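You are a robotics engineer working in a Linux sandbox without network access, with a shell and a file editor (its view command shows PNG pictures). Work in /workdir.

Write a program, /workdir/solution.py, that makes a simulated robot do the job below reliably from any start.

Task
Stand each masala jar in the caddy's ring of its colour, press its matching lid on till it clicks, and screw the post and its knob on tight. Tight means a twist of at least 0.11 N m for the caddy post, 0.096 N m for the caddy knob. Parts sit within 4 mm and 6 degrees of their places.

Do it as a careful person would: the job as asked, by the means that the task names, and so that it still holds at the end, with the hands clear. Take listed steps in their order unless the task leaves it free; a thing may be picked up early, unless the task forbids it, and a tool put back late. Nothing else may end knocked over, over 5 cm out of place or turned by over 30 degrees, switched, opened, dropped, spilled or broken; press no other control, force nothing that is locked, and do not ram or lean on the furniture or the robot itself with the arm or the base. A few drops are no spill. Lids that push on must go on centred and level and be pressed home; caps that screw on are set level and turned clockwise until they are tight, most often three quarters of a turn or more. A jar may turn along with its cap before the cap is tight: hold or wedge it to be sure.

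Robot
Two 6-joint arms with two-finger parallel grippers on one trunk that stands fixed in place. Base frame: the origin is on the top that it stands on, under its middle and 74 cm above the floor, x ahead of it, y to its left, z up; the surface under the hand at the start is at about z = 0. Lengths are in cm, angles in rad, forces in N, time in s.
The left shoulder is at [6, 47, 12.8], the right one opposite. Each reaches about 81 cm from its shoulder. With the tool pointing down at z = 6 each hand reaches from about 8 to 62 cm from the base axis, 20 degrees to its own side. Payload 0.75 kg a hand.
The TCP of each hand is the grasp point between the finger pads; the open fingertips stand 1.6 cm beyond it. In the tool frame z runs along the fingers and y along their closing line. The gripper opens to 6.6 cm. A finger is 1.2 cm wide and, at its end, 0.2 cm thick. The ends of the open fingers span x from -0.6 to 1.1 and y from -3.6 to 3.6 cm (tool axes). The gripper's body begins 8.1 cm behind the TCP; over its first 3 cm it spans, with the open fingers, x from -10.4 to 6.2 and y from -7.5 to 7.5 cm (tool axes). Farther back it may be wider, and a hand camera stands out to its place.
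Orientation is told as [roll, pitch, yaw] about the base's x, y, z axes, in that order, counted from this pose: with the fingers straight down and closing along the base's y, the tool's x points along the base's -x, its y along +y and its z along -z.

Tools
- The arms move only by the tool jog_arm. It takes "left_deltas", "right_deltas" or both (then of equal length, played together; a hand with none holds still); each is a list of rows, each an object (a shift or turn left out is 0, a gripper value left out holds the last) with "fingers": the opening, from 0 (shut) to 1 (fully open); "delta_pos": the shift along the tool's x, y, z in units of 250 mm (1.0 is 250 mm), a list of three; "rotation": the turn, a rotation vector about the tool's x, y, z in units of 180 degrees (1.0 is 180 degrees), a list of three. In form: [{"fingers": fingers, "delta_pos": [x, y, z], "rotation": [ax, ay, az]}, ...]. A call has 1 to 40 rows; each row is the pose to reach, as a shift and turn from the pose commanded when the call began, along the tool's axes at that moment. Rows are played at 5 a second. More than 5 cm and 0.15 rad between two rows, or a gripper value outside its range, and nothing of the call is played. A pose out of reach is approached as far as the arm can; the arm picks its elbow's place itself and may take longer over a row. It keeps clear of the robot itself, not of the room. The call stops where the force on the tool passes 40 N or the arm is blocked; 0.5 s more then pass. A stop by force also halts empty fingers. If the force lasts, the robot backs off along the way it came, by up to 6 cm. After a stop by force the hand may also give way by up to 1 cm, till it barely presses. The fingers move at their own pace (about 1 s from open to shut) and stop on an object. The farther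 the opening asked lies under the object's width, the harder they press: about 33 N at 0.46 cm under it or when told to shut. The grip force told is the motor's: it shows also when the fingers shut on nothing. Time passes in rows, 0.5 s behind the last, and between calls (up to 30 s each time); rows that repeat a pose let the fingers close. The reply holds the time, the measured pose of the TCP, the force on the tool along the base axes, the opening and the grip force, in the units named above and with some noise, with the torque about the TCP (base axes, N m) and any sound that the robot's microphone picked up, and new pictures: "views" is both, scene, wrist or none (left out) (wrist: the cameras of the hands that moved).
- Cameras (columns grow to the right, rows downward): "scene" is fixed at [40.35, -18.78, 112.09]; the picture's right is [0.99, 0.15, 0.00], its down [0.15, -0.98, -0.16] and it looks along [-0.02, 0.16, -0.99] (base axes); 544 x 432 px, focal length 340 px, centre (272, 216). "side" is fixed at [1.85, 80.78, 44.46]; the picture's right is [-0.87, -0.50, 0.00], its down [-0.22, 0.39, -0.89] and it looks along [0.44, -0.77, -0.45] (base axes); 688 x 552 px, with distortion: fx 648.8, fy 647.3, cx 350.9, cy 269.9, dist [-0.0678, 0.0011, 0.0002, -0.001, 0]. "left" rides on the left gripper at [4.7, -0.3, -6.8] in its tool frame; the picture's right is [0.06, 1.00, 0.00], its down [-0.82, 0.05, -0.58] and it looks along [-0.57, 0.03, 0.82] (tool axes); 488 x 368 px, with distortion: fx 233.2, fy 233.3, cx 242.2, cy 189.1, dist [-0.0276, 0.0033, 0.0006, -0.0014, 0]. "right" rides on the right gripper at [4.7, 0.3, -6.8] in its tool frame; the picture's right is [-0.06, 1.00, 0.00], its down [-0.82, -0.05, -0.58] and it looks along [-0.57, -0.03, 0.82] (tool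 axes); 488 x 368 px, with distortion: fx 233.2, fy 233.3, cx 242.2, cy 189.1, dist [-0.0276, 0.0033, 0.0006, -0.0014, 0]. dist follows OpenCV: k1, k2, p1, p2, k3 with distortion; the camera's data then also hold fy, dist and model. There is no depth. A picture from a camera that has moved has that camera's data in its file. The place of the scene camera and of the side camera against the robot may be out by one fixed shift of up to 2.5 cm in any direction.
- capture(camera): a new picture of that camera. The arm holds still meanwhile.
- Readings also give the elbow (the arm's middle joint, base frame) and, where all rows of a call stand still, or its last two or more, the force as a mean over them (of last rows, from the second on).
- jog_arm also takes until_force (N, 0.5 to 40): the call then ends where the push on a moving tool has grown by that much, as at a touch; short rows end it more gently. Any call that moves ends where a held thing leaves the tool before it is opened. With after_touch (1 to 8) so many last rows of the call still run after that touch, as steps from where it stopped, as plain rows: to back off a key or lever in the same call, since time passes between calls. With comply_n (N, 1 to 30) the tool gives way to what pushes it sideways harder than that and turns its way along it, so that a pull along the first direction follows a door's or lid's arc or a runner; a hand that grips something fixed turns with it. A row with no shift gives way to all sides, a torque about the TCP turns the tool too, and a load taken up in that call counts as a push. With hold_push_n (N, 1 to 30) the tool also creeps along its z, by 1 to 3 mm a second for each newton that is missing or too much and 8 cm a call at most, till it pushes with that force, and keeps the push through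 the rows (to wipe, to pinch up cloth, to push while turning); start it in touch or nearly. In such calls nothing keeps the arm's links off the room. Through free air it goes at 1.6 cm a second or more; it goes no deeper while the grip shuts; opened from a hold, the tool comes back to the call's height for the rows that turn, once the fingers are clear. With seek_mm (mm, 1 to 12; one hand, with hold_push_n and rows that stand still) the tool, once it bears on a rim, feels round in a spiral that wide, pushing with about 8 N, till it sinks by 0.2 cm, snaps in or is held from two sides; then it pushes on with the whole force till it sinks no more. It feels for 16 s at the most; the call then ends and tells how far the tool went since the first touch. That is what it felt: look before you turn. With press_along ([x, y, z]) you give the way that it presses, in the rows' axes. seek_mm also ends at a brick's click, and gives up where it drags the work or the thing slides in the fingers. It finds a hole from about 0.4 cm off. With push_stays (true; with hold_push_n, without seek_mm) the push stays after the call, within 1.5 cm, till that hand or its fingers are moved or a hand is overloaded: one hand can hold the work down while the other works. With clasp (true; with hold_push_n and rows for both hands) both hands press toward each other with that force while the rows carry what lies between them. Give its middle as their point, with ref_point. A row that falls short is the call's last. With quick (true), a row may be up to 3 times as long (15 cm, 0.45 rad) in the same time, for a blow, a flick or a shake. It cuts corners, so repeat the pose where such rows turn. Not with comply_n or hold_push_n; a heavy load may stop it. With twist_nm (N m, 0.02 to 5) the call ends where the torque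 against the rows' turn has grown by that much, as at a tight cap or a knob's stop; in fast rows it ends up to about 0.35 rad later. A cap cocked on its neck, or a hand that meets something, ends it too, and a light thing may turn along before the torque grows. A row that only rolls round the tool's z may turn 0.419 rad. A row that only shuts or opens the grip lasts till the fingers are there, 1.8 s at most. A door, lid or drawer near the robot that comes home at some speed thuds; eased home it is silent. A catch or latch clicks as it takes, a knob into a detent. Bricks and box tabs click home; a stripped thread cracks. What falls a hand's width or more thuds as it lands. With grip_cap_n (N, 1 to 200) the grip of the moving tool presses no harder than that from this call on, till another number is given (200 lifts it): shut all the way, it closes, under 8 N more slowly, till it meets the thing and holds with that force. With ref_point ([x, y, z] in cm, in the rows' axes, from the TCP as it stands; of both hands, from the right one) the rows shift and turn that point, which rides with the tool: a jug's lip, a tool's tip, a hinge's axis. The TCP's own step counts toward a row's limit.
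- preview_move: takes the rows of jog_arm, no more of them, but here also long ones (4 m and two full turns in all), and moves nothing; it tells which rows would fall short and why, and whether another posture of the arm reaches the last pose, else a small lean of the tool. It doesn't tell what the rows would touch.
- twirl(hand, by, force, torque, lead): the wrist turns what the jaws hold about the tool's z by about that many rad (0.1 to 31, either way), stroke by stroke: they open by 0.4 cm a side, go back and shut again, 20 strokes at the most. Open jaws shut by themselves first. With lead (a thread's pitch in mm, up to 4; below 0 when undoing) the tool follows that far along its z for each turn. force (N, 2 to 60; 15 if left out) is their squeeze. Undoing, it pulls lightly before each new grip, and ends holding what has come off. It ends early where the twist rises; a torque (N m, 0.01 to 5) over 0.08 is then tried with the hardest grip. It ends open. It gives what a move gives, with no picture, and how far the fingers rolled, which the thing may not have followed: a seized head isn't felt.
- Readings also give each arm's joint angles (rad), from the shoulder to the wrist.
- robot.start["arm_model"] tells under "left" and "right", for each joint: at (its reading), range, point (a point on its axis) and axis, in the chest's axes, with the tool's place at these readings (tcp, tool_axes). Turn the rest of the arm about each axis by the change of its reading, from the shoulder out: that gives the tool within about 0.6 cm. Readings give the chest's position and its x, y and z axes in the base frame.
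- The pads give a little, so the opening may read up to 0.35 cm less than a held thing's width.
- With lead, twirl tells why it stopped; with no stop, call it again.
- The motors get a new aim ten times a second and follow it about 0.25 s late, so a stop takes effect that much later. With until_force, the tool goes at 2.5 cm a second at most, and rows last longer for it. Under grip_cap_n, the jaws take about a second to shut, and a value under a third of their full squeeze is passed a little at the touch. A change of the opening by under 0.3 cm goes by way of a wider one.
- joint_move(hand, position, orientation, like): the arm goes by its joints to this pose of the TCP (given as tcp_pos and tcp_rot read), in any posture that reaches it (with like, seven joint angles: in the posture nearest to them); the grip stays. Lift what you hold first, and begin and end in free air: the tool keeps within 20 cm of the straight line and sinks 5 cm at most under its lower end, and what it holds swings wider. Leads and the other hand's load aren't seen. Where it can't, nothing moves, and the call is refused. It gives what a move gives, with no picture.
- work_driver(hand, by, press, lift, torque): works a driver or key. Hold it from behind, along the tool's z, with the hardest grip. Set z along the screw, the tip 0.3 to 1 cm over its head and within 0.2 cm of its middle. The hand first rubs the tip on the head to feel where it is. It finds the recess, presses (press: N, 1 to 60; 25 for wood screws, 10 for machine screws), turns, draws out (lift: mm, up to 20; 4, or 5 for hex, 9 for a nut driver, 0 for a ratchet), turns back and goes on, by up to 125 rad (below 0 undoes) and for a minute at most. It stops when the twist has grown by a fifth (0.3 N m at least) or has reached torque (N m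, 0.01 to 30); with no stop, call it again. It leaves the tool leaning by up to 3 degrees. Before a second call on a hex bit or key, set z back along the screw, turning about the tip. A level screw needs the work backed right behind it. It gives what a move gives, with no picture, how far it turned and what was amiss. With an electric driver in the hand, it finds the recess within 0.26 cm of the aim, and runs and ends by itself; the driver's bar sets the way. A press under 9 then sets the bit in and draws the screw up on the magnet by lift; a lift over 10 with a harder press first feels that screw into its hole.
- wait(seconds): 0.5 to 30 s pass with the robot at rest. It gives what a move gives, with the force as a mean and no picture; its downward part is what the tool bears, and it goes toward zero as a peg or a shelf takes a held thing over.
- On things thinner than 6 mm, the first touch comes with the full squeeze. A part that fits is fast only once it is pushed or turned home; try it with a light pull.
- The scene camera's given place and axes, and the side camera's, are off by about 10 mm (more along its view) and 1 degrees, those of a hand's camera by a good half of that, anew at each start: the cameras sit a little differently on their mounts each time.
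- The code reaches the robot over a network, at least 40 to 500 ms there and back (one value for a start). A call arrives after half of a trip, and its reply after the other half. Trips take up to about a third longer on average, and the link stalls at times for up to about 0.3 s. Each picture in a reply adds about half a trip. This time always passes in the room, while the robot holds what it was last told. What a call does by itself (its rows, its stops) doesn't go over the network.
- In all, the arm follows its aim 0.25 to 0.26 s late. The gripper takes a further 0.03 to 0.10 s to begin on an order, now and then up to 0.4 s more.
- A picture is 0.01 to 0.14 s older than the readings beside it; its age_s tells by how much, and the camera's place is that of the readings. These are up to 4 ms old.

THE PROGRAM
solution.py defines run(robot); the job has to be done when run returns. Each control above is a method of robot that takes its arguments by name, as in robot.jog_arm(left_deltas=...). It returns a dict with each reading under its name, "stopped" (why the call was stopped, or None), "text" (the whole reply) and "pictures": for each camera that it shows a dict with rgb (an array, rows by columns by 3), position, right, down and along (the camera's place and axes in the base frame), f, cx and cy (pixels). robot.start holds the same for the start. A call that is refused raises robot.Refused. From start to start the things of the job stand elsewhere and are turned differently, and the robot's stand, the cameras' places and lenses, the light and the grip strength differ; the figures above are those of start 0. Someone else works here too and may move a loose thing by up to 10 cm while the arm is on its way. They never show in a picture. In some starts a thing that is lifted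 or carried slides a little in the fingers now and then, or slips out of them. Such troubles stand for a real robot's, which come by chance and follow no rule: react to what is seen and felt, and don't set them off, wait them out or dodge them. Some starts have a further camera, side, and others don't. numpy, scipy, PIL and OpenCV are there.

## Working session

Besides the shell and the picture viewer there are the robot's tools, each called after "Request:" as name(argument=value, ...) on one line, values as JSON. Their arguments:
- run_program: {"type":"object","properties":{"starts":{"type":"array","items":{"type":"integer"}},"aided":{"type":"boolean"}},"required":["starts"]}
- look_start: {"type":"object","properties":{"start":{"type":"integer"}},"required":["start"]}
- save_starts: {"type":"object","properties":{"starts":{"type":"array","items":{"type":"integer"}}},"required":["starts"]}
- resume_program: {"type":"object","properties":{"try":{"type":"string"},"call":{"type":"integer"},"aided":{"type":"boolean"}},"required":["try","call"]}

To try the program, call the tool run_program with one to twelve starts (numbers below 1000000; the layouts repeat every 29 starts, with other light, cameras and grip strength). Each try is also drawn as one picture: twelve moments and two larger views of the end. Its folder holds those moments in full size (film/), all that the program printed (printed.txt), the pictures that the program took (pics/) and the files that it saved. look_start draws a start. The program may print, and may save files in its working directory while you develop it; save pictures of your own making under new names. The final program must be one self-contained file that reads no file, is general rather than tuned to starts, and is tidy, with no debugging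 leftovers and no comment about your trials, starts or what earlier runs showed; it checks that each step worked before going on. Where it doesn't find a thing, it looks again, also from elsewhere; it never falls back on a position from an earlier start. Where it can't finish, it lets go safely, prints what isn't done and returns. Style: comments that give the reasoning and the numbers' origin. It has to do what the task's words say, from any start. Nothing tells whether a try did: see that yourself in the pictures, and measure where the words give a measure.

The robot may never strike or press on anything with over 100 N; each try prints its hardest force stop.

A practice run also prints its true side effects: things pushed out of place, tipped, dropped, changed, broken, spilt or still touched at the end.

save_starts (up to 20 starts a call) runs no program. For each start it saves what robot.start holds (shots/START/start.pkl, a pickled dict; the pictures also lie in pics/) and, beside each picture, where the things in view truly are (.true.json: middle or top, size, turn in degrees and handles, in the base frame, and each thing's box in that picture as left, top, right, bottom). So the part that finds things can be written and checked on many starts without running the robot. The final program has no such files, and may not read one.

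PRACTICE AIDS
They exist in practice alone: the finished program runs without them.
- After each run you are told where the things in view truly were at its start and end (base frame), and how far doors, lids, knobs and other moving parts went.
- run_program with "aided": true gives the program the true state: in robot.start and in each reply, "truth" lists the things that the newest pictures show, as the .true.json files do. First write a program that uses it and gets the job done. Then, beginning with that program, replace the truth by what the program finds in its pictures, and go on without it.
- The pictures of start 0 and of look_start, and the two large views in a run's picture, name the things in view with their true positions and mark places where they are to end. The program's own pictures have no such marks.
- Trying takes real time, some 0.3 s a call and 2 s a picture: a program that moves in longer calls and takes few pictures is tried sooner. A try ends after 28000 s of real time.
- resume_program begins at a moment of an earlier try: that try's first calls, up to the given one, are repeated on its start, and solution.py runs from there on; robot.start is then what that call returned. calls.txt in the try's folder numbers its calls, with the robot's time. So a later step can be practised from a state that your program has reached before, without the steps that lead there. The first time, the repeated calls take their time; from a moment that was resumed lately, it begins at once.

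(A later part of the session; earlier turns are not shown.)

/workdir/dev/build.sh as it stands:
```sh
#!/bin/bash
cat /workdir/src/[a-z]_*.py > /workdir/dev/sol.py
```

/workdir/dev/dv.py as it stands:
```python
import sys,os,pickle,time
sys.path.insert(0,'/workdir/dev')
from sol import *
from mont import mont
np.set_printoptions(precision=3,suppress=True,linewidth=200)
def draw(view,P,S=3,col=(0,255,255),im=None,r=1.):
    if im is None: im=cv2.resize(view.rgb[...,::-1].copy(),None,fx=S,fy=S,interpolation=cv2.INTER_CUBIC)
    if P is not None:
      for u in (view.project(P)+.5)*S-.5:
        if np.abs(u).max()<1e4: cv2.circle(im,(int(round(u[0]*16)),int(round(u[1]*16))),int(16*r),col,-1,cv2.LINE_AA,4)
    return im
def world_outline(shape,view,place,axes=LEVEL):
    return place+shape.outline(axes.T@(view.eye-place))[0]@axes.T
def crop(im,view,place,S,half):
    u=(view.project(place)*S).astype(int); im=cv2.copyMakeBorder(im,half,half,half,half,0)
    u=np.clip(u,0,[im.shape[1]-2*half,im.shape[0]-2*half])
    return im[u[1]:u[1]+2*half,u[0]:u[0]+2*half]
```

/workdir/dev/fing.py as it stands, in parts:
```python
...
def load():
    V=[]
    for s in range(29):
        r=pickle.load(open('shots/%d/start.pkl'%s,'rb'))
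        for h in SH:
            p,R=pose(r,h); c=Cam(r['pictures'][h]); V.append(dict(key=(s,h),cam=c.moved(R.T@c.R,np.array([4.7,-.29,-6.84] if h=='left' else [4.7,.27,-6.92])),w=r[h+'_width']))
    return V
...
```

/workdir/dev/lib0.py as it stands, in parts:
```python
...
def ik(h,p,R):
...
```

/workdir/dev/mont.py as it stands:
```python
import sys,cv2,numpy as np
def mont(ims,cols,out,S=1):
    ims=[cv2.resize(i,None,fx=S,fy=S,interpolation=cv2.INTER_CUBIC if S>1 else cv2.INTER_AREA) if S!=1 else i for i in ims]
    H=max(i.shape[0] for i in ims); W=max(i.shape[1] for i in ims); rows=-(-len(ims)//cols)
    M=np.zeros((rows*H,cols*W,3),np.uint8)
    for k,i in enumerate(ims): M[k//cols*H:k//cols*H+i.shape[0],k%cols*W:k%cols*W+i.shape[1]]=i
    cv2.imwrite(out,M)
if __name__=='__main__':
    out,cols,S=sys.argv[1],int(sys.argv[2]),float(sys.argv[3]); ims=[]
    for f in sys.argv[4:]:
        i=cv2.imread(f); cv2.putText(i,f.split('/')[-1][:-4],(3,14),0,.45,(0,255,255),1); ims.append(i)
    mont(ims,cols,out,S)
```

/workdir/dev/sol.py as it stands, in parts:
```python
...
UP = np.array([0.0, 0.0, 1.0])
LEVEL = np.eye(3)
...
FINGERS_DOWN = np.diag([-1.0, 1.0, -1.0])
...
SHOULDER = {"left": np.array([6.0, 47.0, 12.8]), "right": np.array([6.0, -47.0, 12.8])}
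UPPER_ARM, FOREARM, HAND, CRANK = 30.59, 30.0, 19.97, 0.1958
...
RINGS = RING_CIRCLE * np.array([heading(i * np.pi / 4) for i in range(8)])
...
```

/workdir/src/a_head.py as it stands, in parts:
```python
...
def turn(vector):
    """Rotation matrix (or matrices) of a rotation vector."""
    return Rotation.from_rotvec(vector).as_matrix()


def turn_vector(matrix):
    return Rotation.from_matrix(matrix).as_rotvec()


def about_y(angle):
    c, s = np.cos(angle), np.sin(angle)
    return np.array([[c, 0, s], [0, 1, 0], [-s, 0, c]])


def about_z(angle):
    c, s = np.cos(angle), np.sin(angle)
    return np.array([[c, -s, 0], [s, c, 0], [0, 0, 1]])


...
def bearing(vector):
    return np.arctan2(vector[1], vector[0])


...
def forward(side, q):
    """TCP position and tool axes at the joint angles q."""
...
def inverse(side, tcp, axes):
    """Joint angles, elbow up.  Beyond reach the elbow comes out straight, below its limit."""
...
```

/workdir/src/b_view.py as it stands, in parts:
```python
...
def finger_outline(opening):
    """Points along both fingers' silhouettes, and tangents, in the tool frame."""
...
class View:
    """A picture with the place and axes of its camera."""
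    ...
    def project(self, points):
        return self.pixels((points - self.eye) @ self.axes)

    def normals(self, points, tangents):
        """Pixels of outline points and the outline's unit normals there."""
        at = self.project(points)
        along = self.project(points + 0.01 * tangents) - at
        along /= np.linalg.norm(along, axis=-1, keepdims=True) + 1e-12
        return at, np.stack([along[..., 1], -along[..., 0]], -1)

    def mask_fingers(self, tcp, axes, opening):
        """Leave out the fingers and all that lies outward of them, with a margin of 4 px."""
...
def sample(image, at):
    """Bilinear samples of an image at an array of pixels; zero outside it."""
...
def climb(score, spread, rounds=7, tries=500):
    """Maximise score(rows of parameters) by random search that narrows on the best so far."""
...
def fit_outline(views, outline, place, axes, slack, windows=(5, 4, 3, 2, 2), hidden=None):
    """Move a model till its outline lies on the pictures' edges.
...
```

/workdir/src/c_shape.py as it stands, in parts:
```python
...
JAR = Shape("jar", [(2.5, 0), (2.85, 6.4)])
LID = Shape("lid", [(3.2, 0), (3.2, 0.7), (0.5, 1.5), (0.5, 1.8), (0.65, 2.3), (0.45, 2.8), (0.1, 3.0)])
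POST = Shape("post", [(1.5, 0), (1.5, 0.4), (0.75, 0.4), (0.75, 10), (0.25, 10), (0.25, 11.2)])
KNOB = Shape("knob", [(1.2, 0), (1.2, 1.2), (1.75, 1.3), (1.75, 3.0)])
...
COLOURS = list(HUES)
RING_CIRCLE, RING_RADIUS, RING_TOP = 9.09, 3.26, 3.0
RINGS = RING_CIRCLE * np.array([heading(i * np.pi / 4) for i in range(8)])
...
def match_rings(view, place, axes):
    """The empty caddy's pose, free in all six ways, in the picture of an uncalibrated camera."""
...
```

```bash
cd /workdir; cat > dev/t2.py <<'E'
from dv import *
def read(e,h): return np.array(e[h+'_tcp_pos']),Rotation.from_euler('xyz',e[h+'_tcp_rot']).as_matrix()@FINGERS_DOWN
def fingers(views,ma,mp,w):
    pic=dict(views[0].pic); pic['rgb']=np.mean([v.rgb for v in views],0).astype(np.uint8); v=View(pic); v.eye,v.axes=mp,ma
    P,T=finger_outline(w); at,n=v.normals(P,T); L=cv2.GaussianBlur(np.minimum(v.lab[...,0],30),(0,0),1.5)
    def sc(x):
        a=v.project(P+x[:,None]); return (sample(L,a+3*n)-sample(L,a-3*n)).mean(1)
    x,s=climb(sc,[.6,.6,.6],tries=1500)
    f=fit_outline([v],lambda e:(P,T),x,LEVEL,[1,1,1,.02,.02,.02],(5,4,3,2,2))
    return v,f,s
def torques(h,q):
    # gravity torque about each joint, unit masses
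    A=about_z(q[0]); ax=[UP,A[:,1]]; o=[SHOULDER[h]]*2
    el=SHOULDER[h]+A@about_y(q[1]+CRANK)[:,2]*UPPER_ARM; A=A@about_y(q[1]+q[2]); wr=el+A[:,2]*FOREARM
    ax+=[A[:,1],A[:,2]]; o+=[el,el]; A=A@about_z(q[3]); ax+=[A[:,1]]; o+=[wr]; A=A@about_y(q[4])@about_z(q[5]); ax+=[A[:,2]]; o+=[wr]
    ms=[(.8,SHOULDER[h]+.7*(el-SHOULDER[h]),1),(.7,(el+wr)/2,2),(.65,wr+A[:,2]*9+A[:,0]*.7,5)]
    return np.array([sum(m*np.cross(p-o[j],-UP*.0981)@ax[j] for m,p,k in ms if k>=j) for j in range(6)])
D={}
if not os.path.exists('tmp/D2.pkl'):
  for run in ['004_start0','005_start0','004_start1']:
    log=pickle.load(open('runs/%s/log.pkl'%run,'rb')); t=[t for t in log[0]['truth'] if 'caddy' in t['name']][0]; c=np.array(t['centre'])*[1,1,0]
    for e in log:
        if e['tag']!='cal' or e['stopped']: continue
        (h,d),=e['pictures'].items(); v=View(d); v.pic=d; p,R=read(e,h); v.q=inverse(h,p,R); v.ma,v.mp=R.T@v.axes,R.T@(v.eye-p); v.e0,v.a0=v.eye,v.axes
        f=match_rings(v,c,LEVEL); v.match=f.matches[0]
        if f.support>.7: D.setdefault((run[-1],h),dict(c=c,yaw=np.radians(t['yaw']+90),V=[]))['V'].append(v)
  for k,d in D.items():
    V=d['V']; d['ma']=Rotation.from_matrix([v.ma for v in V]).mean().as_matrix(); d['mp']=np.array([4.7,-.29,-6.84] if k[1]=='left' else [4.7,.27,-6.92])
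    d['fv'],d['ff'],s=fingers(V,d['ma'],d['mp'],6.61); f=d['ff']; print(k,s,f.support,-f.place,-np.degrees(turn_vector(f.axes)),f.spread)
    for v in V+[d['fv']]: v.lab=v.clear=v.rgb=v.pic=None
  pickle.dump(D,open('tmp/D2.pkl','wb'))
D=pickle.load(open('tmp/D2.pkl','rb'))
names=['off']*6+['mrot']*3+['mpos']*3+['cad']*4+['sag']*6+['bl']*6+['len']*3+['geo']*2
for k,d in D.items():
  h=k[1]; V=d['V']; TQ=[torques(h,v.q) for v in V]
  for opt in (['off'],['sag'],['bl'],['len'],['geo'],['sag','bl','geo'],['camq']):
    sd=np.array([1.5]*3+[3]*3+[.5]*3+[.5]*3+[1,1,.5,2]+[.5,.5,.5,2,2,2]+[.3]*6+[.2]*3+[.05,.05]); on=np.array([n in opt+['off','mrot','mpos','cad'] for n in names])
    def res(y,split=False):
        x=np.zeros(len(sd)); x[on]=y; out=[]; ma=turn(np.radians(x[6:9]))@d['ma']; mp=d['mp']+x[9:12]
        for v,tq in zip(V,TQ):
            q=v.q
            if 'camq' in opt:
                R=v.a0@d['ma'].T; q=inverse(h,v.e0-R@d['mp'],R)
            p,R=forward(h,q+np.radians(x[:6]+x[16:22]*tq+x[22:28]*np.tanh(tq/.02)))
            if 'len' in opt:
                A=about_z(q[0]); p=p+x[28]*(A@about_y(q[1]+CRANK))[:,2]+x[29]*(A@about_y(q[1]+q[2]))[:,2]+x[30]*R[:,2]
            v.eye,v.axes=p+R@mp,R@ma; P,e,n=v.match
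            if 'geo' in opt:
                cen=RINGS[np.argmin(np.linalg.norm(P[:,None,:2]-RINGS[None,:,:2],axis=2),1)]; P=P+cen*x[31]/9+(P-cen)*[1,1,0]*x[32]/3.26
            out.append(((v.project(d['c']+x[12:15]+P@about_z(d['yaw']+np.radians(x[15])).T)-e)*n).sum(1))
        v=d['fv']; v.eye,v.axes=mp,ma; P,e,n=d['ff'].matches[0]; out.append(((v.project(P)-e)*n).sum(1)*2)
        if split: return out,x
        return np.concatenate(out+[y/sd[on]*1.])
    r=least_squares(res,np.zeros(on.sum())); o,x=res(r.x,True)
    print(k,len(V),opt,'rms %.3f fing %.2f'%(np.concatenate(o[:-1]).std(),o[-1].std()/2),' '.join('%.2f'%a for a in r.x[:16]),'|',r.x[16:].round(2))
E
python3 dev/t2.py
```

```text
('0', 'left') 2.6294851 0.08064516129032258 [ 1.532 -1.589  2.14 ] [-0.062  0.086  0.035] [0.443 0.155 0.888 0.017 0.013 0.019]
('0', 'right') 1.7600784 0.17391304347826086 [ 1.265 -0.037  1.248] [ 0.31   0.678 -0.083] [0.093 0.103 0.209 0.009 0.008 0.017]
('1', 'left') 1.6012878 0.22535211267605634 [ 1.32  -0.61   0.616] [ 1.219 -0.697 -2.36 ] [0.013 0.023 0.022 0.008 0.008 0.008]
('1', 'right') 1.6988338 0.2631578947368421 [-0.675  0.994  0.393] [0.48  1.026 1.192] [0.01  0.011 0.027 0.004 0.004 0.003]
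('0', 'left') 20 ['off'] rms 1.699 fing 17.40 -0.20 -0.26 0.90 1.78 3.81 -6.80 -0.03 -3.49 4.74 1.38 0.72 0.80 -1.50 1.81 -1.89 0.84 | []
('0', 'left') 20 ['sag'] rms 1.188 fing 6.27 -0.30 -7.84 11.46 1.77 2.06 -16.30 -0.34 0.04 14.33 0.07 1.41 4.92 -1.23 1.58 -4.46 0.72 | [-0.    0.56 -2.73 10.38 16.74 -0.32]
('0', 'left') 20 ['bl'] rms 1.699 fing 10.60 -0.20 -0.11 2.02 1.71 1.56 -14.08 0.08 -2.42 12.09 1.01 1.47 2.50 -1.10 1.30 -4.41 0.76 | [ 0.   -0.    0.08  0.39  0.68  0.58]
('0', 'left') 20 ['len'] rms 0.355 fing 5.01 -0.02 -0.10 0.30 1.72 2.16 -16.73 -0.21 -0.69 14.77 -0.05 1.41 5.44 -0.58 0.73 -0.31 0.98 | [-0.02 -0.11 -6.38]
('0', 'left') 20 ['geo'] rms 1.689 fing 14.81 -0.19 -1.63 2.57 1.80 2.62 -9.43 0.01 -2.91 7.43 1.59 1.05 0.60 -1.46 1.77 -2.45 0.78 | [0.45 0.18]
('0', 'left') 20 ['sag', 'bl', 'geo'] rms 1.147 fing 6.10 -0.29 -7.58 11.82 1.76 1.56 -16.41 -0.35 -0.01 14.44 0.13 1.43 4.81 -1.27 1.62 -4.75 0.71 | [ 0.    0.53 -2.75 13.42 14.96 -0.17  0.   -0.3   0.47 -0.21  0.15 -0.19  0.08  0.05]
('0', 'left') 20 ['camq'] rms 1.706 fing 17.48 -0.26 -0.27 0.99 1.88 3.73 -6.70 0.07 -3.49 4.62 1.36 0.71 0.83 -1.41 1.75 -1.95 0.80 | []
('0', 'right') 13 ['off'] rms 1.478 fing 6.29 1.08 0.61 1.29 -3.88 -0.28 -5.38 -0.46 -2.39 0.15 1.21 0.02 1.15 -0.32 -1.48 -2.35 0.27 | []
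('0', 'right') 13 ['sag'] rms 1.004 fing 4.39 1.30 -3.53 7.13 -4.22 -1.46 -1.93 -1.53 -0.87 -3.43 0.76 -0.84 2.23 -0.04 -1.35 -2.34 0.57 | [-0.    0.31 -1.51 11.51  6.64 -0.03]
('0', 'right') 13 ['bl'] rms 1.246 fing 5.10 1.12 0.68 1.33 -3.91 -1.80 -3.93 -0.98 -1.15 -1.46 0.96 -0.39 1.69 0.15 -0.84 -3.00 0.46 | [ 0.    0.03  0.05  0.63  0.34 -0.02]
('0', 'right') 13 ['len'] rms 0.944 fing 4.39 0.96 -0.43 1.47 -4.23 -0.32 -2.13 -1.44 -1.61 -3.15 0.85 -0.78 2.27 -0.54 -2.51 -0.70 0.18 | [-0.09 -1.04 -1.98]
('0', 'right') 13 ['geo'] rms 1.169 fing 3.63 1.08 -1.40 3.45 -3.81 -1.74 -5.47 -0.48 -1.41 0.27 1.28 0.04 1.13 -0.15 -1.22 -2.76 0.29 | [0.52 0.2 ]
('0', 'right') 13 ['sag', 'bl', 'geo'] rms 0.813 fing 3.07 1.25 -5.48 10.43 -4.08 -1.72 -3.20 -1.11 -1.19 -2.07 1.03 -0.53 1.88 -0.36 -1.77 -2.50 0.49 | [-0.    0.35 -1.96 -6.44  5.04 -0.08  0.   -0.22  0.42  0.19  0.01 -0.09  0.41  0.16]
('0', 'right') 13 ['camq'] rms 1.500 fing 6.27 1.02 0.73 1.19 -3.87 -0.35 -5.48 -0.41 -2.34 0.26 1.24 0.06 1.05 -0.31 -1.38 -2.30 0.19 | []
('1', 'left') 14 ['off'] rms 1.446 fing 6.54 -0.21 0.76 -0.15 1.00 1.34 2.91 -0.70 -1.27 -4.61 0.87 -1.12 1.11 -0.58 1.26 -1.78 -0.02 | []
('1', 'left') 14 ['sag'] rms 1.179 fing 5.65 -0.27 -2.11 3.12 1.12 0.67 2.46 -0.60 0.11 -4.24 0.79 -1.04 1.17 -0.64 1.40 -1.16 0.02 | [-0.    0.23 -0.87 22.21  2.46  0.17]
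('1', 'left') 14 ['bl'] rms 1.300 fing 5.49 -0.25 0.86 -0.44 1.10 0.10 2.54 -0.70 0.19 -4.32 0.82 -1.07 1.00 -0.34 0.84 -1.73 0.02 | [ 0.    0.03 -0.02  0.93  0.09  0.22]
('1', 'left') 14 ['len'] rms 1.164 fing 5.45 -4.54 0.62 -0.41 1.07 1.90 2.43 -0.67 -1.57 -4.16 0.95 -1.06 1.35 -4.67 0.20 -0.77 -4.33 | [ 0.41 -1.02 -0.59]
('1', 'left') 14 ['geo'] rms 1.272 fing 5.03 -0.26 -0.68 1.29 1.07 0.31 2.67 -0.66 -0.49 -4.42 0.89 -1.11 1.09 -0.49 1.15 -2.00 -0.04 | [0.35 0.15]
('1', 'left') 14 ['sag', 'bl', 'geo'] rms 1.085 fing 4.32 -0.31 -4.36 7.14 1.15 0.36 2.17 -0.57 -0.04 -3.98 0.91 -1.03 1.08 -0.86 1.85 -1.24 0.00 | [ 0.    0.3  -1.58  6.57  2.34  0.16  0.   -0.17  0.29  0.08 -0.04  0.18  0.33  0.14]
('1', 'left') 14 ['camq'] rms 1.462 fing 6.61 -0.15 0.73 -0.21 0.99 1.48 2.88 -0.72 -1.35 -4.62 0.87 -1.13 1.11 -0.65 1.27 -1.73 0.08 | []
('1', 'right') 16 ['off'] rms 1.847 fing 11.28 -0.02 -0.88 1.18 2.71 -5.66 7.29 2.09 2.50 -2.90 -0.50 0.56 -0.81 0.67 1.56 0.07 -0.83 | []
('1', 'right') 16 ['sag'] rms 1.913 fing 9.03 -0.01 -3.17 4.14 2.70 -5.54 6.42 2.00 2.56 -1.95 -0.70 0.62 -0.05 0.46 1.24 -0.27 -0.89 | [ -0.     0.15  -0.57 -10.15   3.16  -1.22]
('1', 'right') 16 ['bl'] rms 1.851 fing 10.31 -0.01 -1.25 2.03 2.72 -5.70 7.10 1.98 2.05 -2.61 -0.52 0.57 -0.54 0.51 1.31 -0.33 -0.90 | [-0.   -0.05  0.08 -0.49  0.04 -1.06]
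('1', 'right') 16 ['len'] rms 1.749 fing 7.36 -18.72 -1.49 1.17 2.85 -6.17 5.55 2.25 3.62 -1.06 -0.90 0.76 0.04 14.54 -9.06 -0.25 -19.66 | [-1.08  1.18 -1.08]
('1', 'right') 16 ['geo'] rms 1.777 fing 11.31 -0.06 -0.10 0.26 2.75 -4.91 7.49 2.06 2.02 -3.17 -0.47 0.50 -0.78 0.63 1.49 0.28 -0.79 | [-0.2  -0.07]
('1', 'right') 16 ['sag', 'bl', 'geo'] rms 1.856 fing 9.12 -0.05 -0.99 0.27 2.72 -5.04 6.58 1.97 2.43 -2.14 -0.70 0.58 -0.06 0.70 1.64 -0.14 -0.87 | [-0.    0.05  0.1   2.94  3.81 -0.89 -0.   -0.04  0.01 -0.3  -0.14 -1.   -0.17 -0.06]
('1', 'right') 16 ['camq'] rms 1.850 fing 11.39 0.03 -0.92 1.36 2.75 -5.78 7.32 2.12 2.48 -2.94 -0.49 0.56 -0.84 0.67 1.49 0.04 -0.79 | []
```

```bash
cd /workdir; sed -i 's/sample(L,a+3\*n)-sample(L,a-3\*n)/sample(L,a-3*n)-sample(L,a+3*n)/' dev/t2.py; rm tmp/D2.pkl; python3 dev/t2.py | cut -c1-190
```

```text
('0', 'left') 18.993088 1.0 [-0.152  0.294 -0.98 ] [-0.335 -0.249 -0.054] [0.005 0.005 0.014 0.002 0.002 0.002]
('0', 'right') 18.352375 1.0 [-0.061  0.055 -0.012] [-0.448  0.071  0.607] [0.005 0.005 0.012 0.002 0.002 0.002]
('1', 'left') 17.964916 1.0 [-0.168 -0.263  0.216] [-0.146  0.974 -0.243] [0.005 0.005 0.011 0.002 0.002 0.002]
('1', 'right') 20.062708 1.0 [ 0.576 -0.386 -0.363] [-0.043  0.047  0.253] [0.005 0.005 0.013 0.002 0.002 0.002]
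('0', 'left') 20 ['off'] rms 0.309 fing 0.24 -0.18 -0.17 0.39 1.80 1.84 -2.05 -0.09 -0.27 0.14 -0.10 0.30 -1.00 -0.48 0.44 -0.28 0.78 | []
('0', 'left') 20 ['sag'] rms 0.303 fing 0.23 -0.18 0.18 0.10 1.80 1.77 -2.05 -0.09 -0.21 0.14 -0.12 0.30 -0.97 -0.40 0.33 -0.38 0.78 | [ 0.   -0.02  0.02  0.87  0.26 -0.04]
('0', 'left') 20 ['bl'] rms 0.305 fing 0.23 -0.18 -0.13 0.37 1.80 1.81 -2.05 -0.09 -0.25 0.14 -0.11 0.30 -0.97 -0.46 0.42 -0.34 0.78 | [ 0.   -0.01  0.01  0.    0.02 -0.01]
('0', 'left') 20 ['len'] rms 0.305 fing 0.22 0.03 -0.23 0.42 1.80 1.81 -2.04 -0.09 -0.21 0.14 -0.12 0.30 -0.97 -0.37 0.63 -0.25 0.99 | [-0.11 -0.03 -0.11]
('0', 'left') 20 ['geo'] rms 0.320 fing 0.24 -0.18 -0.17 0.42 1.80 1.83 -2.05 -0.09 -0.25 0.14 -0.11 0.30 -1.00 -0.48 0.44 -0.31 0.78 | [-0.01  0.02]
('0', 'left') 20 ['sag', 'bl', 'geo'] rms 0.314 fing 0.23 -0.18 0.11 0.13 1.80 1.77 -2.05 -0.09 -0.20 0.14 -0.12 0.30 -0.97 -0.41 0.35 -0.40 0.78 | [-0.   -0.01  0.03  0.93  0.21 -0.03 -0.  
('0', 'left') 20 ['camq'] rms 0.274 fing 0.28 -0.24 -0.17 0.44 1.90 1.82 -2.11 0.03 -0.31 0.20 -0.11 0.32 -0.98 -0.39 0.40 -0.32 0.72 | []
('0', 'right') 13 ['off'] rms 0.343 fing 0.23 0.96 -0.12 0.62 -3.75 -1.20 -5.87 -0.48 0.14 0.55 -0.07 0.04 -0.07 0.28 -0.40 -0.13 0.19 | []
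('0', 'right') 13 ['sag'] rms 0.333 fing 0.21 0.96 0.19 0.55 -3.75 -1.34 -5.87 -0.49 0.25 0.55 -0.08 0.04 -0.05 0.35 -0.29 -0.20 0.20 | [-0.   -0.02 -0.04  1.71  0.29  0.08]
('0', 'right') 13 ['bl'] rms 0.330 fing 0.20 0.96 -0.09 0.55 -3.74 -1.28 -5.88 -0.48 0.23 0.55 -0.08 0.04 -0.05 0.32 -0.35 -0.15 0.20 | [ 0.   -0.    0.02  0.05  0.03  0.08]
('0', 'right') 13 ['len'] rms 0.337 fing 0.19 0.99 -0.16 0.59 -3.76 -1.17 -5.87 -0.48 0.17 0.55 -0.08 0.04 -0.04 0.22 -0.44 -0.03 0.22 | [-0.04 -0.03 -0.11]
('0', 'right') 13 ['geo'] rms 0.348 fing 0.24 0.96 -0.15 0.65 -3.75 -1.22 -5.86 -0.48 0.16 0.55 -0.07 0.04 -0.08 0.29 -0.40 -0.13 0.19 | [0.   0.01]
('0', 'right') 13 ['sag', 'bl', 'geo'] rms 0.328 fing 0.20 0.95 0.49 0.33 -3.73 -1.36 -5.89 -0.48 0.22 0.55 -0.08 0.04 -0.05 0.37 -0.26 -0.29 0.20 | [-0.   -0.03 -0.01  0.18 -0.14  0.08 -0. 
('0', 'right') 13 ['camq'] rms 0.343 fing 0.34 0.91 -0.01 0.62 -3.74 -1.38 -5.84 -0.48 0.22 0.53 -0.06 0.04 -0.13 0.31 -0.29 -0.14 0.12 | []
('1', 'left') 14 ['off'] rms 0.291 fing 0.23 -0.46 0.27 -0.34 1.48 -0.08 -1.67 0.09 1.03 -0.07 -0.28 -0.25 0.11 0.21 0.16 -0.31 -0.20 | []
('1', 'left') 14 ['sag'] rms 0.288 fing 0.23 -0.46 0.73 -0.69 1.48 -0.18 -1.67 0.09 1.10 -0.08 -0.29 -0.25 0.11 0.27 0.05 -0.40 -0.20 | [ 0.   -0.03  0.04  1.27  0.08 -0.01]
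('1', 'left') 14 ['bl'] rms 0.291 fing 0.23 -0.46 0.27 -0.34 1.48 -0.10 -1.67 0.09 1.05 -0.07 -0.28 -0.25 0.11 0.21 0.15 -0.31 -0.20 | [ 0.    0.01 -0.01  0.01  0.01 -0.01]
('1', 'left') 14 ['len'] rms 0.287 fing 0.22 -0.46 0.25 -0.34 1.48 -0.10 -1.66 0.09 1.06 -0.07 -0.29 -0.25 0.12 0.20 0.18 -0.30 -0.20 | [-0.06  0.02 -0.04]
('1', 'left') 14 ['geo'] rms 0.300 fing 0.23 -0.46 0.30 -0.34 1.47 -0.08 -1.67 0.09 1.03 -0.07 -0.28 -0.25 0.11 0.20 0.17 -0.33 -0.20 | [-0.01  0.02]
('1', 'left') 14 ['sag', 'bl', 'geo'] rms 0.294 fing 0.23 -0.46 0.75 -0.85 1.47 -0.15 -1.67 0.08 1.12 -0.08 -0.29 -0.25 0.11 0.27 0.05 -0.40 -0.19 | [-0.   -0.03  0.08  0.41  0.1   0.   -0. 
('1', 'left') 14 ['camq'] rms 0.285 fing 0.22 -0.39 0.25 -0.39 1.47 0.06 -1.70 0.08 0.94 -0.08 -0.27 -0.25 0.12 0.13 0.18 -0.26 -0.10 | []
('1', 'right') 16 ['off'] rms 0.274 fing 0.28 0.21 -0.27 -0.04 1.75 -3.23 3.47 -0.31 0.14 -0.05 0.57 -0.44 -0.42 0.59 0.53 -0.15 0.46 | []
('1', 'right') 16 ['sag'] rms 0.270 fing 0.26 0.21 -0.05 -0.20 1.75 -3.23 3.47 -0.31 0.16 -0.05 0.56 -0.44 -0.39 0.63 0.60 -0.20 0.46 | [-0.   -0.02  0.01 -0.04  0.18  0.03]
('1', 'right') 16 ['bl'] rms 0.271 fing 0.26 0.21 -0.27 -0.00 1.75 -3.23 3.47 -0.31 0.12 -0.05 0.57 -0.44 -0.40 0.59 0.53 -0.18 0.46 | [ 0.   -0.01 -0.   -0.03  0.01  0.04]
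('1', 'right') 16 ['len'] rms 0.268 fing 0.25 0.20 -0.24 -0.15 1.75 -3.17 3.47 -0.31 0.17 -0.04 0.56 -0.44 -0.39 0.64 0.60 -0.09 0.46 | [-0.    0.06 -0.07]
('1', 'right') 16 ['geo'] rms 0.271 fing 0.28 0.21 -0.24 -0.08 1.75 -3.19 3.47 -0.31 0.11 -0.05 0.57 -0.44 -0.41 0.59 0.53 -0.13 0.47 | [-0.01 -0.01]
('1', 'right') 16 ['sag', 'bl', 'geo'] rms 0.266 fing 0.25 0.21 0.03 -0.34 1.75 -3.20 3.47 -0.31 0.14 -0.05 0.56 -0.44 -0.39 0.64 0.61 -0.19 0.46 | [ 0.   -0.02  0.03  1.39  0.15  0.05 -0.  
('1', 'right') 16 ['camq'] rms 0.282 fing 0.30 0.26 -0.32 0.18 1.80 -3.37 3.45 -0.28 0.12 -0.03 0.58 -0.44 -0.43 0.59 0.46 -0.20 0.51 | []
```

```bash
cd /workdir; sed -i 's/RING_TOP = 9.09, 3.26, 3.0/RING_TOP = 9.09, 3.26, 2.8/' src/c_shape.py; cat > src/d_arm.py <<'E'

# ---------------------------------------------------------------- one arm and its camera

OPEN = 6.6   # the gripper's full opening


class Arm:
    """An arm, driven in true poses: its readings corrected by the calibrated joint offsets."""

    def __init__(self, robot, side):
        self.robot, self.side, self.shoulder = robot, side, SHOULDER[side]
        self.offsets = np.zeros(6)
        self.reply = robot.start
        self.aim = tcp, axes = self.reading()   # the pose last commanded, in the readings' terms
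        first = View(robot.start["pictures"][side])
        self.given_mount = self.mount = (axes.T @ (first.eye - tcp), axes.T @ first.axes)
        self.caddy = None   # place and axes of the caddy as this arm measures them

    def reading(self):
        return (np.array(self.reply[self.side + "_tcp_pos"]),
                Rotation.from_euler("xyz", self.reply[self.side + "_tcp_rot"]).as_matrix() @ FINGERS_DOWN)

    def to_true(self, tcp, axes):
        return forward(self.side, inverse(self.side, tcp, axes) + self.offsets)

    def to_read(self, tcp, axes):
        return forward(self.side, inverse(self.side, tcp, axes) - self.offsets)

    @property
    def pose(self):
        return self.to_true(*self.reading())

    @property
    def opening(self):
        return self.reply[self.side + "_width"]

    def mount_view(self, view):
        """Give a view of this arm's camera the place that the calibration says it had."""
        view.tcp, view.tool = forward(self.side, view.joints + self.offsets)
        view.eye, view.axes = view.tcp + view.tool @ self.mount[0], view.tool @ self.mount[1]

    def view(self):
        """The hand camera's picture in the last reply."""
        view = View(self.reply["pictures"][self.side])
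        view.picture, view.joints = self.reply["pictures"][self.side], inverse(self.side, *self.reading())
        self.mount_view(view)
        view.mask_fingers(view.tcp, view.tool, self.opening)
        return view

    def match_fingers(self, views):
        """Edges of the open fingers in the mean of some views, where the room blurs away."""
        view = View({**views[0].picture, "rgb": np.mean([v.rgb for v in views], 0).astype(np.uint8)})
        view.eye, view.axes = self.given_mount
        points, tangents = finger_outline(self.opening)
        inward = view.normals(points, tangents)[1]
        light = cv2.GaussianBlur(np.minimum(view.lab[..., 0], 30), (0, 0), 1.5)

        def darker_inside(shifts):
            at = view.project(points + shifts[:, None])
            return (sample(light, at - 3 * inward) - sample(light, at + 3 * inward)).mean(1)

        shift, _ = climb(darker_inside, [0.6, 0.6, 0.6], tries=1500)
        return view, fit_outline([view], lambda eye: (points, tangents), shift, LEVEL,
                                 [1, 1, 1, 0.02, 0.02, 0.02])

    def adjust(self, views, matches, fingers=None):
        """Fit the joint offsets, the camera's mount and the caddy's pose to all edges at once."""
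        place, axes = self.caddy
        # What to expect: offsets mostly in the wrist, the mount within 0.6 cm and 0.6 degrees.
        slack = np.r_[np.radians([0.5, 1, 1, 3, 3, 3]), [0.5] * 3, [0.01] * 3, 3, 3, 0.1, 0.2]

        def misses(x):
            self.offsets = x[:6]
            self.mount = (self.given_mount[0] + x[6:9], turn(x[9:12]) @ self.given_mount[1])
            self.caddy = (place * [1, 1, 0] + x[12:15], about_z(x[15]) @ axes)
            parts = []
            for view, (points, edge, normals) in zip(views, matches):
                self.mount_view(view)
                parts.append(((view.project(self.caddy[0] + points @ self.caddy[1].T) - edge) * normals).sum(1))
            if fingers:
                view, (points, edge, normals) = fingers[0], fingers[1].matches[0]
                view.eye, view.axes = self.mount
                parts.append(3 * ((view.project(points) - edge) * normals).sum(1))
            return np.concatenate(parts + [2 * x / slack])

        best = least_squares(misses, np.zeros(16), x_scale=slack).x
        return np.sqrt(np.mean(misses(best)[:-16] ** 2))

    def rows(self, path, fingers=None, step=4.0):
        """jog_arm's rows along a path of poses given in the readings' terms."""
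        start, start_axes = last, last_axes = self.aim
        rows = []
        for tcp, axes in path:
            swing = turn_vector(last_axes.T @ axes)
            count = int(max(np.linalg.norm(tcp - last) / step, np.linalg.norm(swing) / 0.14)) + 1
            for share in np.arange(1, count + 1) / count:
                rows.append({"delta_pos": (start_axes.T @ (last + share * (tcp - last) - start) / 25).tolist(),
                             "rotation": (turn_vector(start_axes.T @ last_axes @ turn(share * swing)) / np.pi).tolist()})
                if fingers is not None:
                    rows[-1]["fingers"] = float(np.clip(fingers / OPEN, 0, 1))
            last, last_axes = tcp, axes
        return rows

    def move(self, *path, fingers=None, step=4.0, rest=0, look=False, **options):
        """Go through true poses, then stand still for `rest` rows; the view there if `look`."""
        path = [self.to_read(*pose) for pose in path] or [self.aim]
        rows = self.rows(path, fingers, step)
        if look:
            rest, options["views"] = max(rest, 2), "wrist"
        self.reply = self.robot.jog_arm(**{self.side + "_deltas": rows + rows[-1:] * rest}, **options)
        self.aim = self.reading() if self.reply["stopped"] else path[-1]
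        return self.view() if look else None

E
dev/build.sh
cat >> dev/dv.py <<'E'
class Fake:
    def __init__(s,start): s.start=start
def view_of(arm,e):
    arm.reply=e; return arm.view()
def calibrated(log,h):
    arm=Arm(Fake(log[0]),h); t=[t for t in log[0]['truth'] if 'caddy' in t['name']][0]; arm.caddy=(np.array(t['centre'])*[1,1,0],LEVEL)
    V=[view_of(arm,e) for e in log if e['tag']=='cal' and not e['stopped'] and h in e['pictures']]
    F=[match_rings(v,*arm.caddy) for v in V]; k=[i for i,f in enumerate(F) if f.support>.6]
    rms=arm.adjust([V[i] for i in k],[F[i].matches[0] for i in k],arm.match_fingers(V))
    print(h,len(k),'rms %.2f'%rms,np.degrees(arm.offsets),arm.mount[0],arm.caddy[0],np.degrees(bearing(arm.caddy[1][:,0])))
    return arm
E
cat > dev/t3.py <<'E'
from dv import *
log=pickle.load(open('runs/005_start0/log.pkl','rb')); arms={h:calibrated(log,h) for h in SHOULDER}
T={('left','lid'):(LID,[17,21,0]),('left','post'):(POST,[36.1,37.3,.4]),('left','jar'):(JAR,[46.9,33.1,.4]),('right','lid'):(LID,[36.1,-25.6,.4]),('right','knob'):(KNOB,[48.5,-33.6,.4]),('right','jar'):(JAR,[63.5,-38.9,0])}
ims=[]; keep={}
for (h,tag),(sh,p) in T.items():
    V=[view_of(arms[h],e) for e in log if e['tag']==tag and h in (e.get('pictures') or {})]; p=np.array(p,float)
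    f=fit_outline(V,sh.outline,p,LEVEL,[1,1,.3,0,0,0],(14,12,10,8,6,5,4,3,2,2)); print(h,tag,f.place-p,f.support); keep[h,tag]=(V,f.place)
    for v in V[:4]: ims.append(crop(draw(v,world_outline(sh,v,f.place),3),v,f.place+UP*sh.height/2,3,190))
pickle.dump(keep,open('tmp/keep.pkl','wb'))
mont(ims,5,'tmp/a.png')
E
python3 dev/t3.py
```

```text
left 5 rms 0.41 [-0.005 -0.325  0.652  1.832  1.625 -1.916] [ 4.589 -0.007 -7.818] [37.737  4.378 -0.097] 1.8924712081918664
right 4 rms 0.30 [ 0.042 -0.303  0.923 -3.795 -1.317 -5.876] [ 4.608  0.323 -6.944] [39.178  2.791  0.014] 0.30550973136035475
left lid [-0.414  0.351 -0.239] 0.6070234113712375
left post [-0.901  0.259  0.74 ] 0.4711934156378601
left jar [-0.778  0.608  0.012] 0.8535825545171339
right lid [ 0.449 -0.961 -0.196] 0.7102473498233216
right knob [-0.083 -0.835 -0.091] 0.3305439330543933
right jar [ 0.049 -1.392 -0.234] 0.711340206185567
```

View /workdir/tmp/a.png

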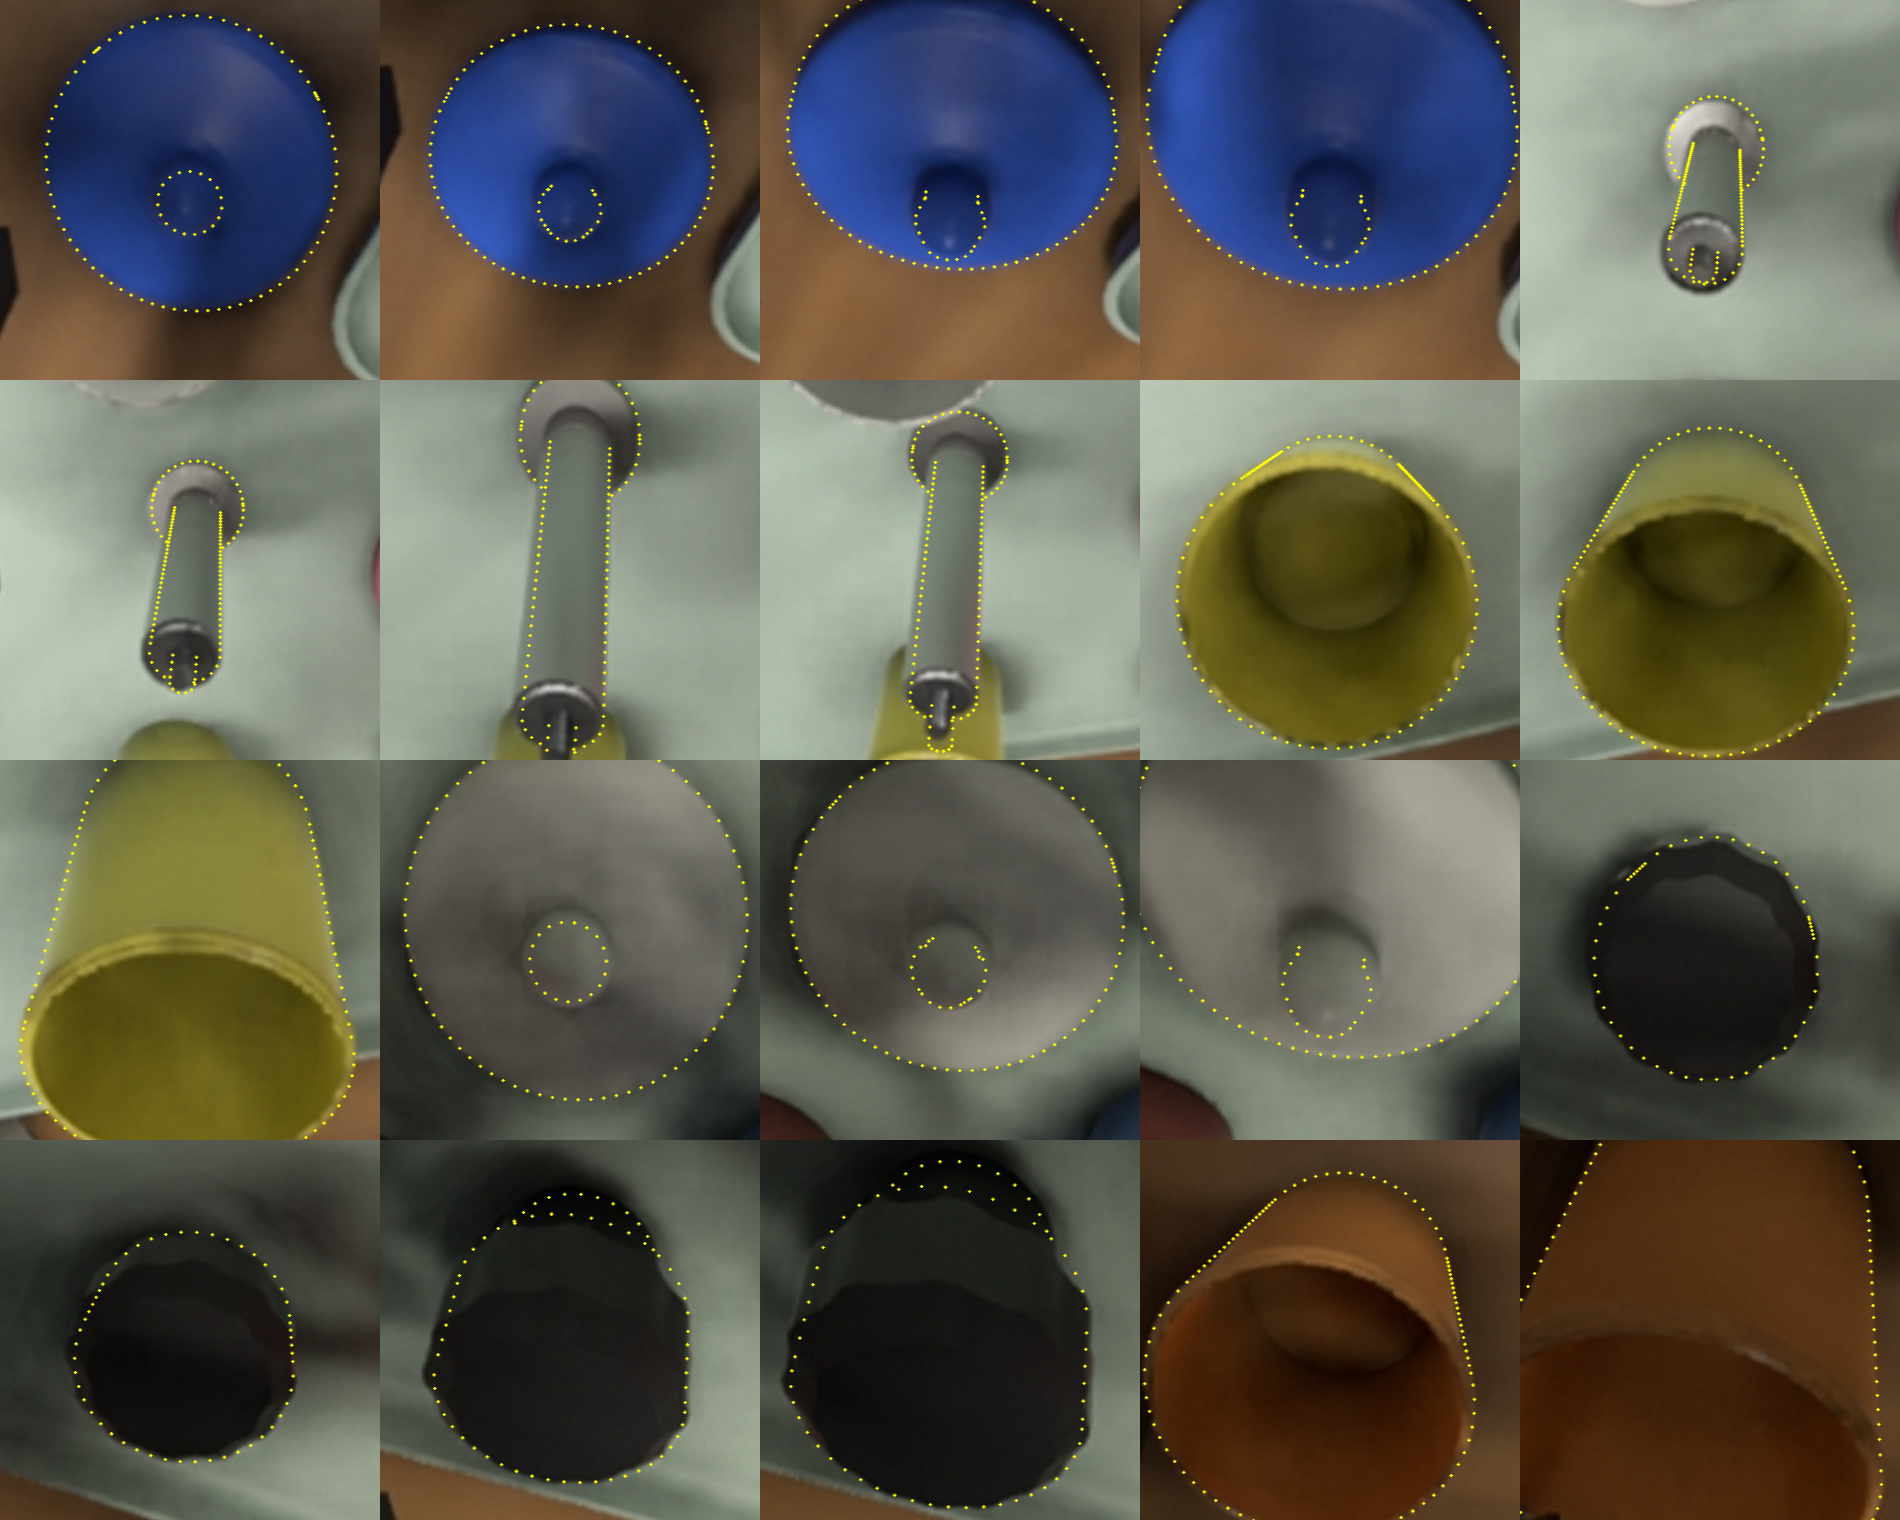

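```bash
cd /workdir; python3 - <<'E'
import sys; sys.path.insert(0,'dev')
from lib0 import *
log=pickle.load(open('runs/005_start1/log.pkl','rb'))
for e in log[2:]:
    if e['tag'] in ('j0','j3','j4'): continue
    p,R=pose(e,'left'); c,Rc=e['cmd']['left']; q=ik('left',p,R); qc=ik('left',c,Rc)
    print(e['tag'],'%.1f'%e['t'],(p-c).round(2),(1000*(q-qc)).round(0)[[0,1,2,4]],(1000*q[1:3]).round(0),e['left_force'])
E
```

```text
t 4.4 [0.02 0.21 0.25] [-0. -4. -1.  8.] [633. 793.] [-3.8, 7.4, -2.9]
down 5.6 [0.13 0.05 0.32] [-1. -3. -5.  5.] [ 632. 1060.] [0.4, -2.3, 1.0]
wait 7.3 [0.12 0.05 0.23] [-1. -1. -5.  6.] [ 633. 1060.] [1.2, -2.4, 1.2]
up 8.4 [ 0.01  0.22 -0.68] [ -0.  -4.  29. -15.] [633. 822.] [-1.9, 3.3, -2.7]
wait 10.2 [-0.01  0.19 -0.55] [ 0. -2. 21. -9.] [635. 815.] [-2.3, 3.7, -2.8]
down 11.3 [ 0.14 -0.04  0.39] [-0. -3. -8.  4.] [ 632. 1057.] [1.3, -2.1, 1.3]
wait 13.0 [ 0.12 -0.02  0.24] [-0. -1. -5.  3.] [ 634. 1060.] [-0.7, 1.2, 0.3]
up 14.2 [ 0.04  0.04 -0.12] [  1.  -5.  14. -11.] [632. 807.] [-3.5, 6.4, -3.2]
wait 15.9 [0.07 0.01 0.05] [ 0. -2.  2. -3.] [635. 795.] [-4.7, 7.9, -3.0]
down 17.1 [ 0.19 -0.15  0.59] [ -0.   2. -22.  14.] [ 637. 1043.] [-0.1, -0.4, 2.0]
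wait 18.8 [ 0.16 -0.09  0.35] [  0.   2. -14.   8.] [ 636. 1051.] [1.1, -1.0, 1.5]
up 19.9 [ 0.08 -0.06  0.25] [  1.   3. -13.   6.] [640. 781.] [-4.3, 7.3, -3.6]
wait 21.6 [ 0.08 -0.07  0.33] [  1.   6. -22.  14.] [643. 771.] [-4.0, 8.1, -2.6]
down 22.8 [ 0.07  0.02 -0.2 ] [ 0.  8. -9.  9.] [ 643. 1056.] [3.3, -4.4, 1.3]
wait 24.5 [ 0.05  0.01 -0.27] [ 0.  9. -7.  7.] [ 644. 1058.] [2.7, -4.6, 1.6]
up 25.7 [-0.02  0.09 -0.68] [ 1.  5. 13. -5.] [642. 806.] [-1.7, 2.4, -1.9]
wait 27.4 [-0.04  0.12 -0.52] [1. 4. 9. 0.] [641. 803.] [-1.9, 2.8, -2.9]
down 28.6 [ 0.08 -0.02  0.02] [  0.   6. -11.   9.] [ 640. 1054.] [2.2, -3.8, 0.4]
j1 40.9 [0.15 0.03 0.11] [-1. -3.  2. -4.] [ 640. 1066.] [2.7, -3.3, 1.4]
j1 41.9 [0.13 0.08 0.5 ] [ -1. -10.   2.   0.] [ 641. 1067.] [0.1, -0.3, 1.8]
j1 42.8 [0.16 0.02 0.72] [ -2. -15.   4.  -5.] [ 644. 1069.] [0.5, -0.6, 1.5]
j1 43.7 [0.05 0.18 0.4 ] [ -1. -11.   6.   2.] [ 656. 1071.] [-1.0, 2.6, 0.7]
j1 44.7 [ 0.04  0.19 -0.09] [-1. -1.  5.  1.] [ 657. 1070.] [-2.5, 4.5, -0.9]
j1 45.6 [ 0.11  0.07 -0.37] [-1.  7.  0. -1.] [ 657. 1065.] [2.9, -5.5, 0.6]
j1 46.6 [ 0.03  0.19 -0.83] [-1. 14.  1.  4.] [ 657. 1065.] [-1.3, 1.2, -1.9]
j1 47.5 [ 0.02  0.19 -1.25] [-1. 23. -1.  6.] [ 658. 1063.] [1.5, -3.6, -1.5]
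j1 48.4 [-0.03  0.15 -1.34] [-0. 26. -4.  8.] [ 653. 1061.] [3.3, -5.5, -0.9]
j1 49.4 [ 0.02  0.03 -1.15] [-0. 23. -5.  4.] [ 642. 1060.] [4.9, -6.9, -0.3]
j1 50.3 [ 0.03  0.01 -0.68] [ 0. 14. -3.  1.] [ 641. 1062.] [1.2, -1.2, -0.4]
j1 51.3 [ 0.04 -0.01 -0.21] [ 0.  6. -3.  2.] [ 640. 1062.] [0.1, -0.5, 0.2]
j2 52.4 [ 0.07 -0.05 -0.28] [-0.  6. -0. -4.] [ 640. 1072.] [1.2, -2.3, 0.9]
j2 53.5 [ 0.04 -0.02 -0.13] [ 0.  6. -6.  4.] [ 641. 1075.] [1.5, -3.4, 0.2]
j2 54.5 [ 0.08 -0.03 -0.3 ] [-0.  6. -1. -3.] [ 641. 1088.] [2.3, -4.1, 0.5]
j2 55.4 [ 0.08  0.01 -0.07] [  0.   7. -10.   9.] [ 641. 1087.] [-1.6, 4.7, -1.3]
j2 56.4 [ 0.06  0.09 -0.26] [-0.  6. -3.  5.] [ 641. 1086.] [-1.2, 0.7, -0.4]
j2 57.3 [-0.02  0.16 -0.27] [0. 4. 0. 6.] [ 639. 1081.] [-2.5, 3.7, -2.6]
j2 58.3 [ 0.04  0.07 -0.18] [-0.  6. -6.  9.] [ 641. 1067.] [-3.4, 5.1, -1.7]
j2 59.2 [ 0.02  0.08 -0.27] [-0.  7. -5.  8.] [ 642. 1060.] [-1.8, 4.4, -1.2]
j2 60.2 [ 0.03  0.04 -0.18] [ 0.  6. -5.  6.] [ 641. 1052.] [-2.3, 4.6, -1.6]
j2 61.2 [ 0.03  0.11 -0.22] [-0.  6. -4.  8.] [ 641. 1045.] [0.0, 1.7, -0.8]
j2 62.1 [ 0.14 -0.09  0.03] [ -0.   5. -10.   4.] [ 640. 1047.] [1.5, -4.1, 1.6]
j2 63.0 [ 0.2  -0.22  0.26] [  0.   6. -19.   7.] [ 641. 1046.] [1.5, -1.7, 1.4]
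```

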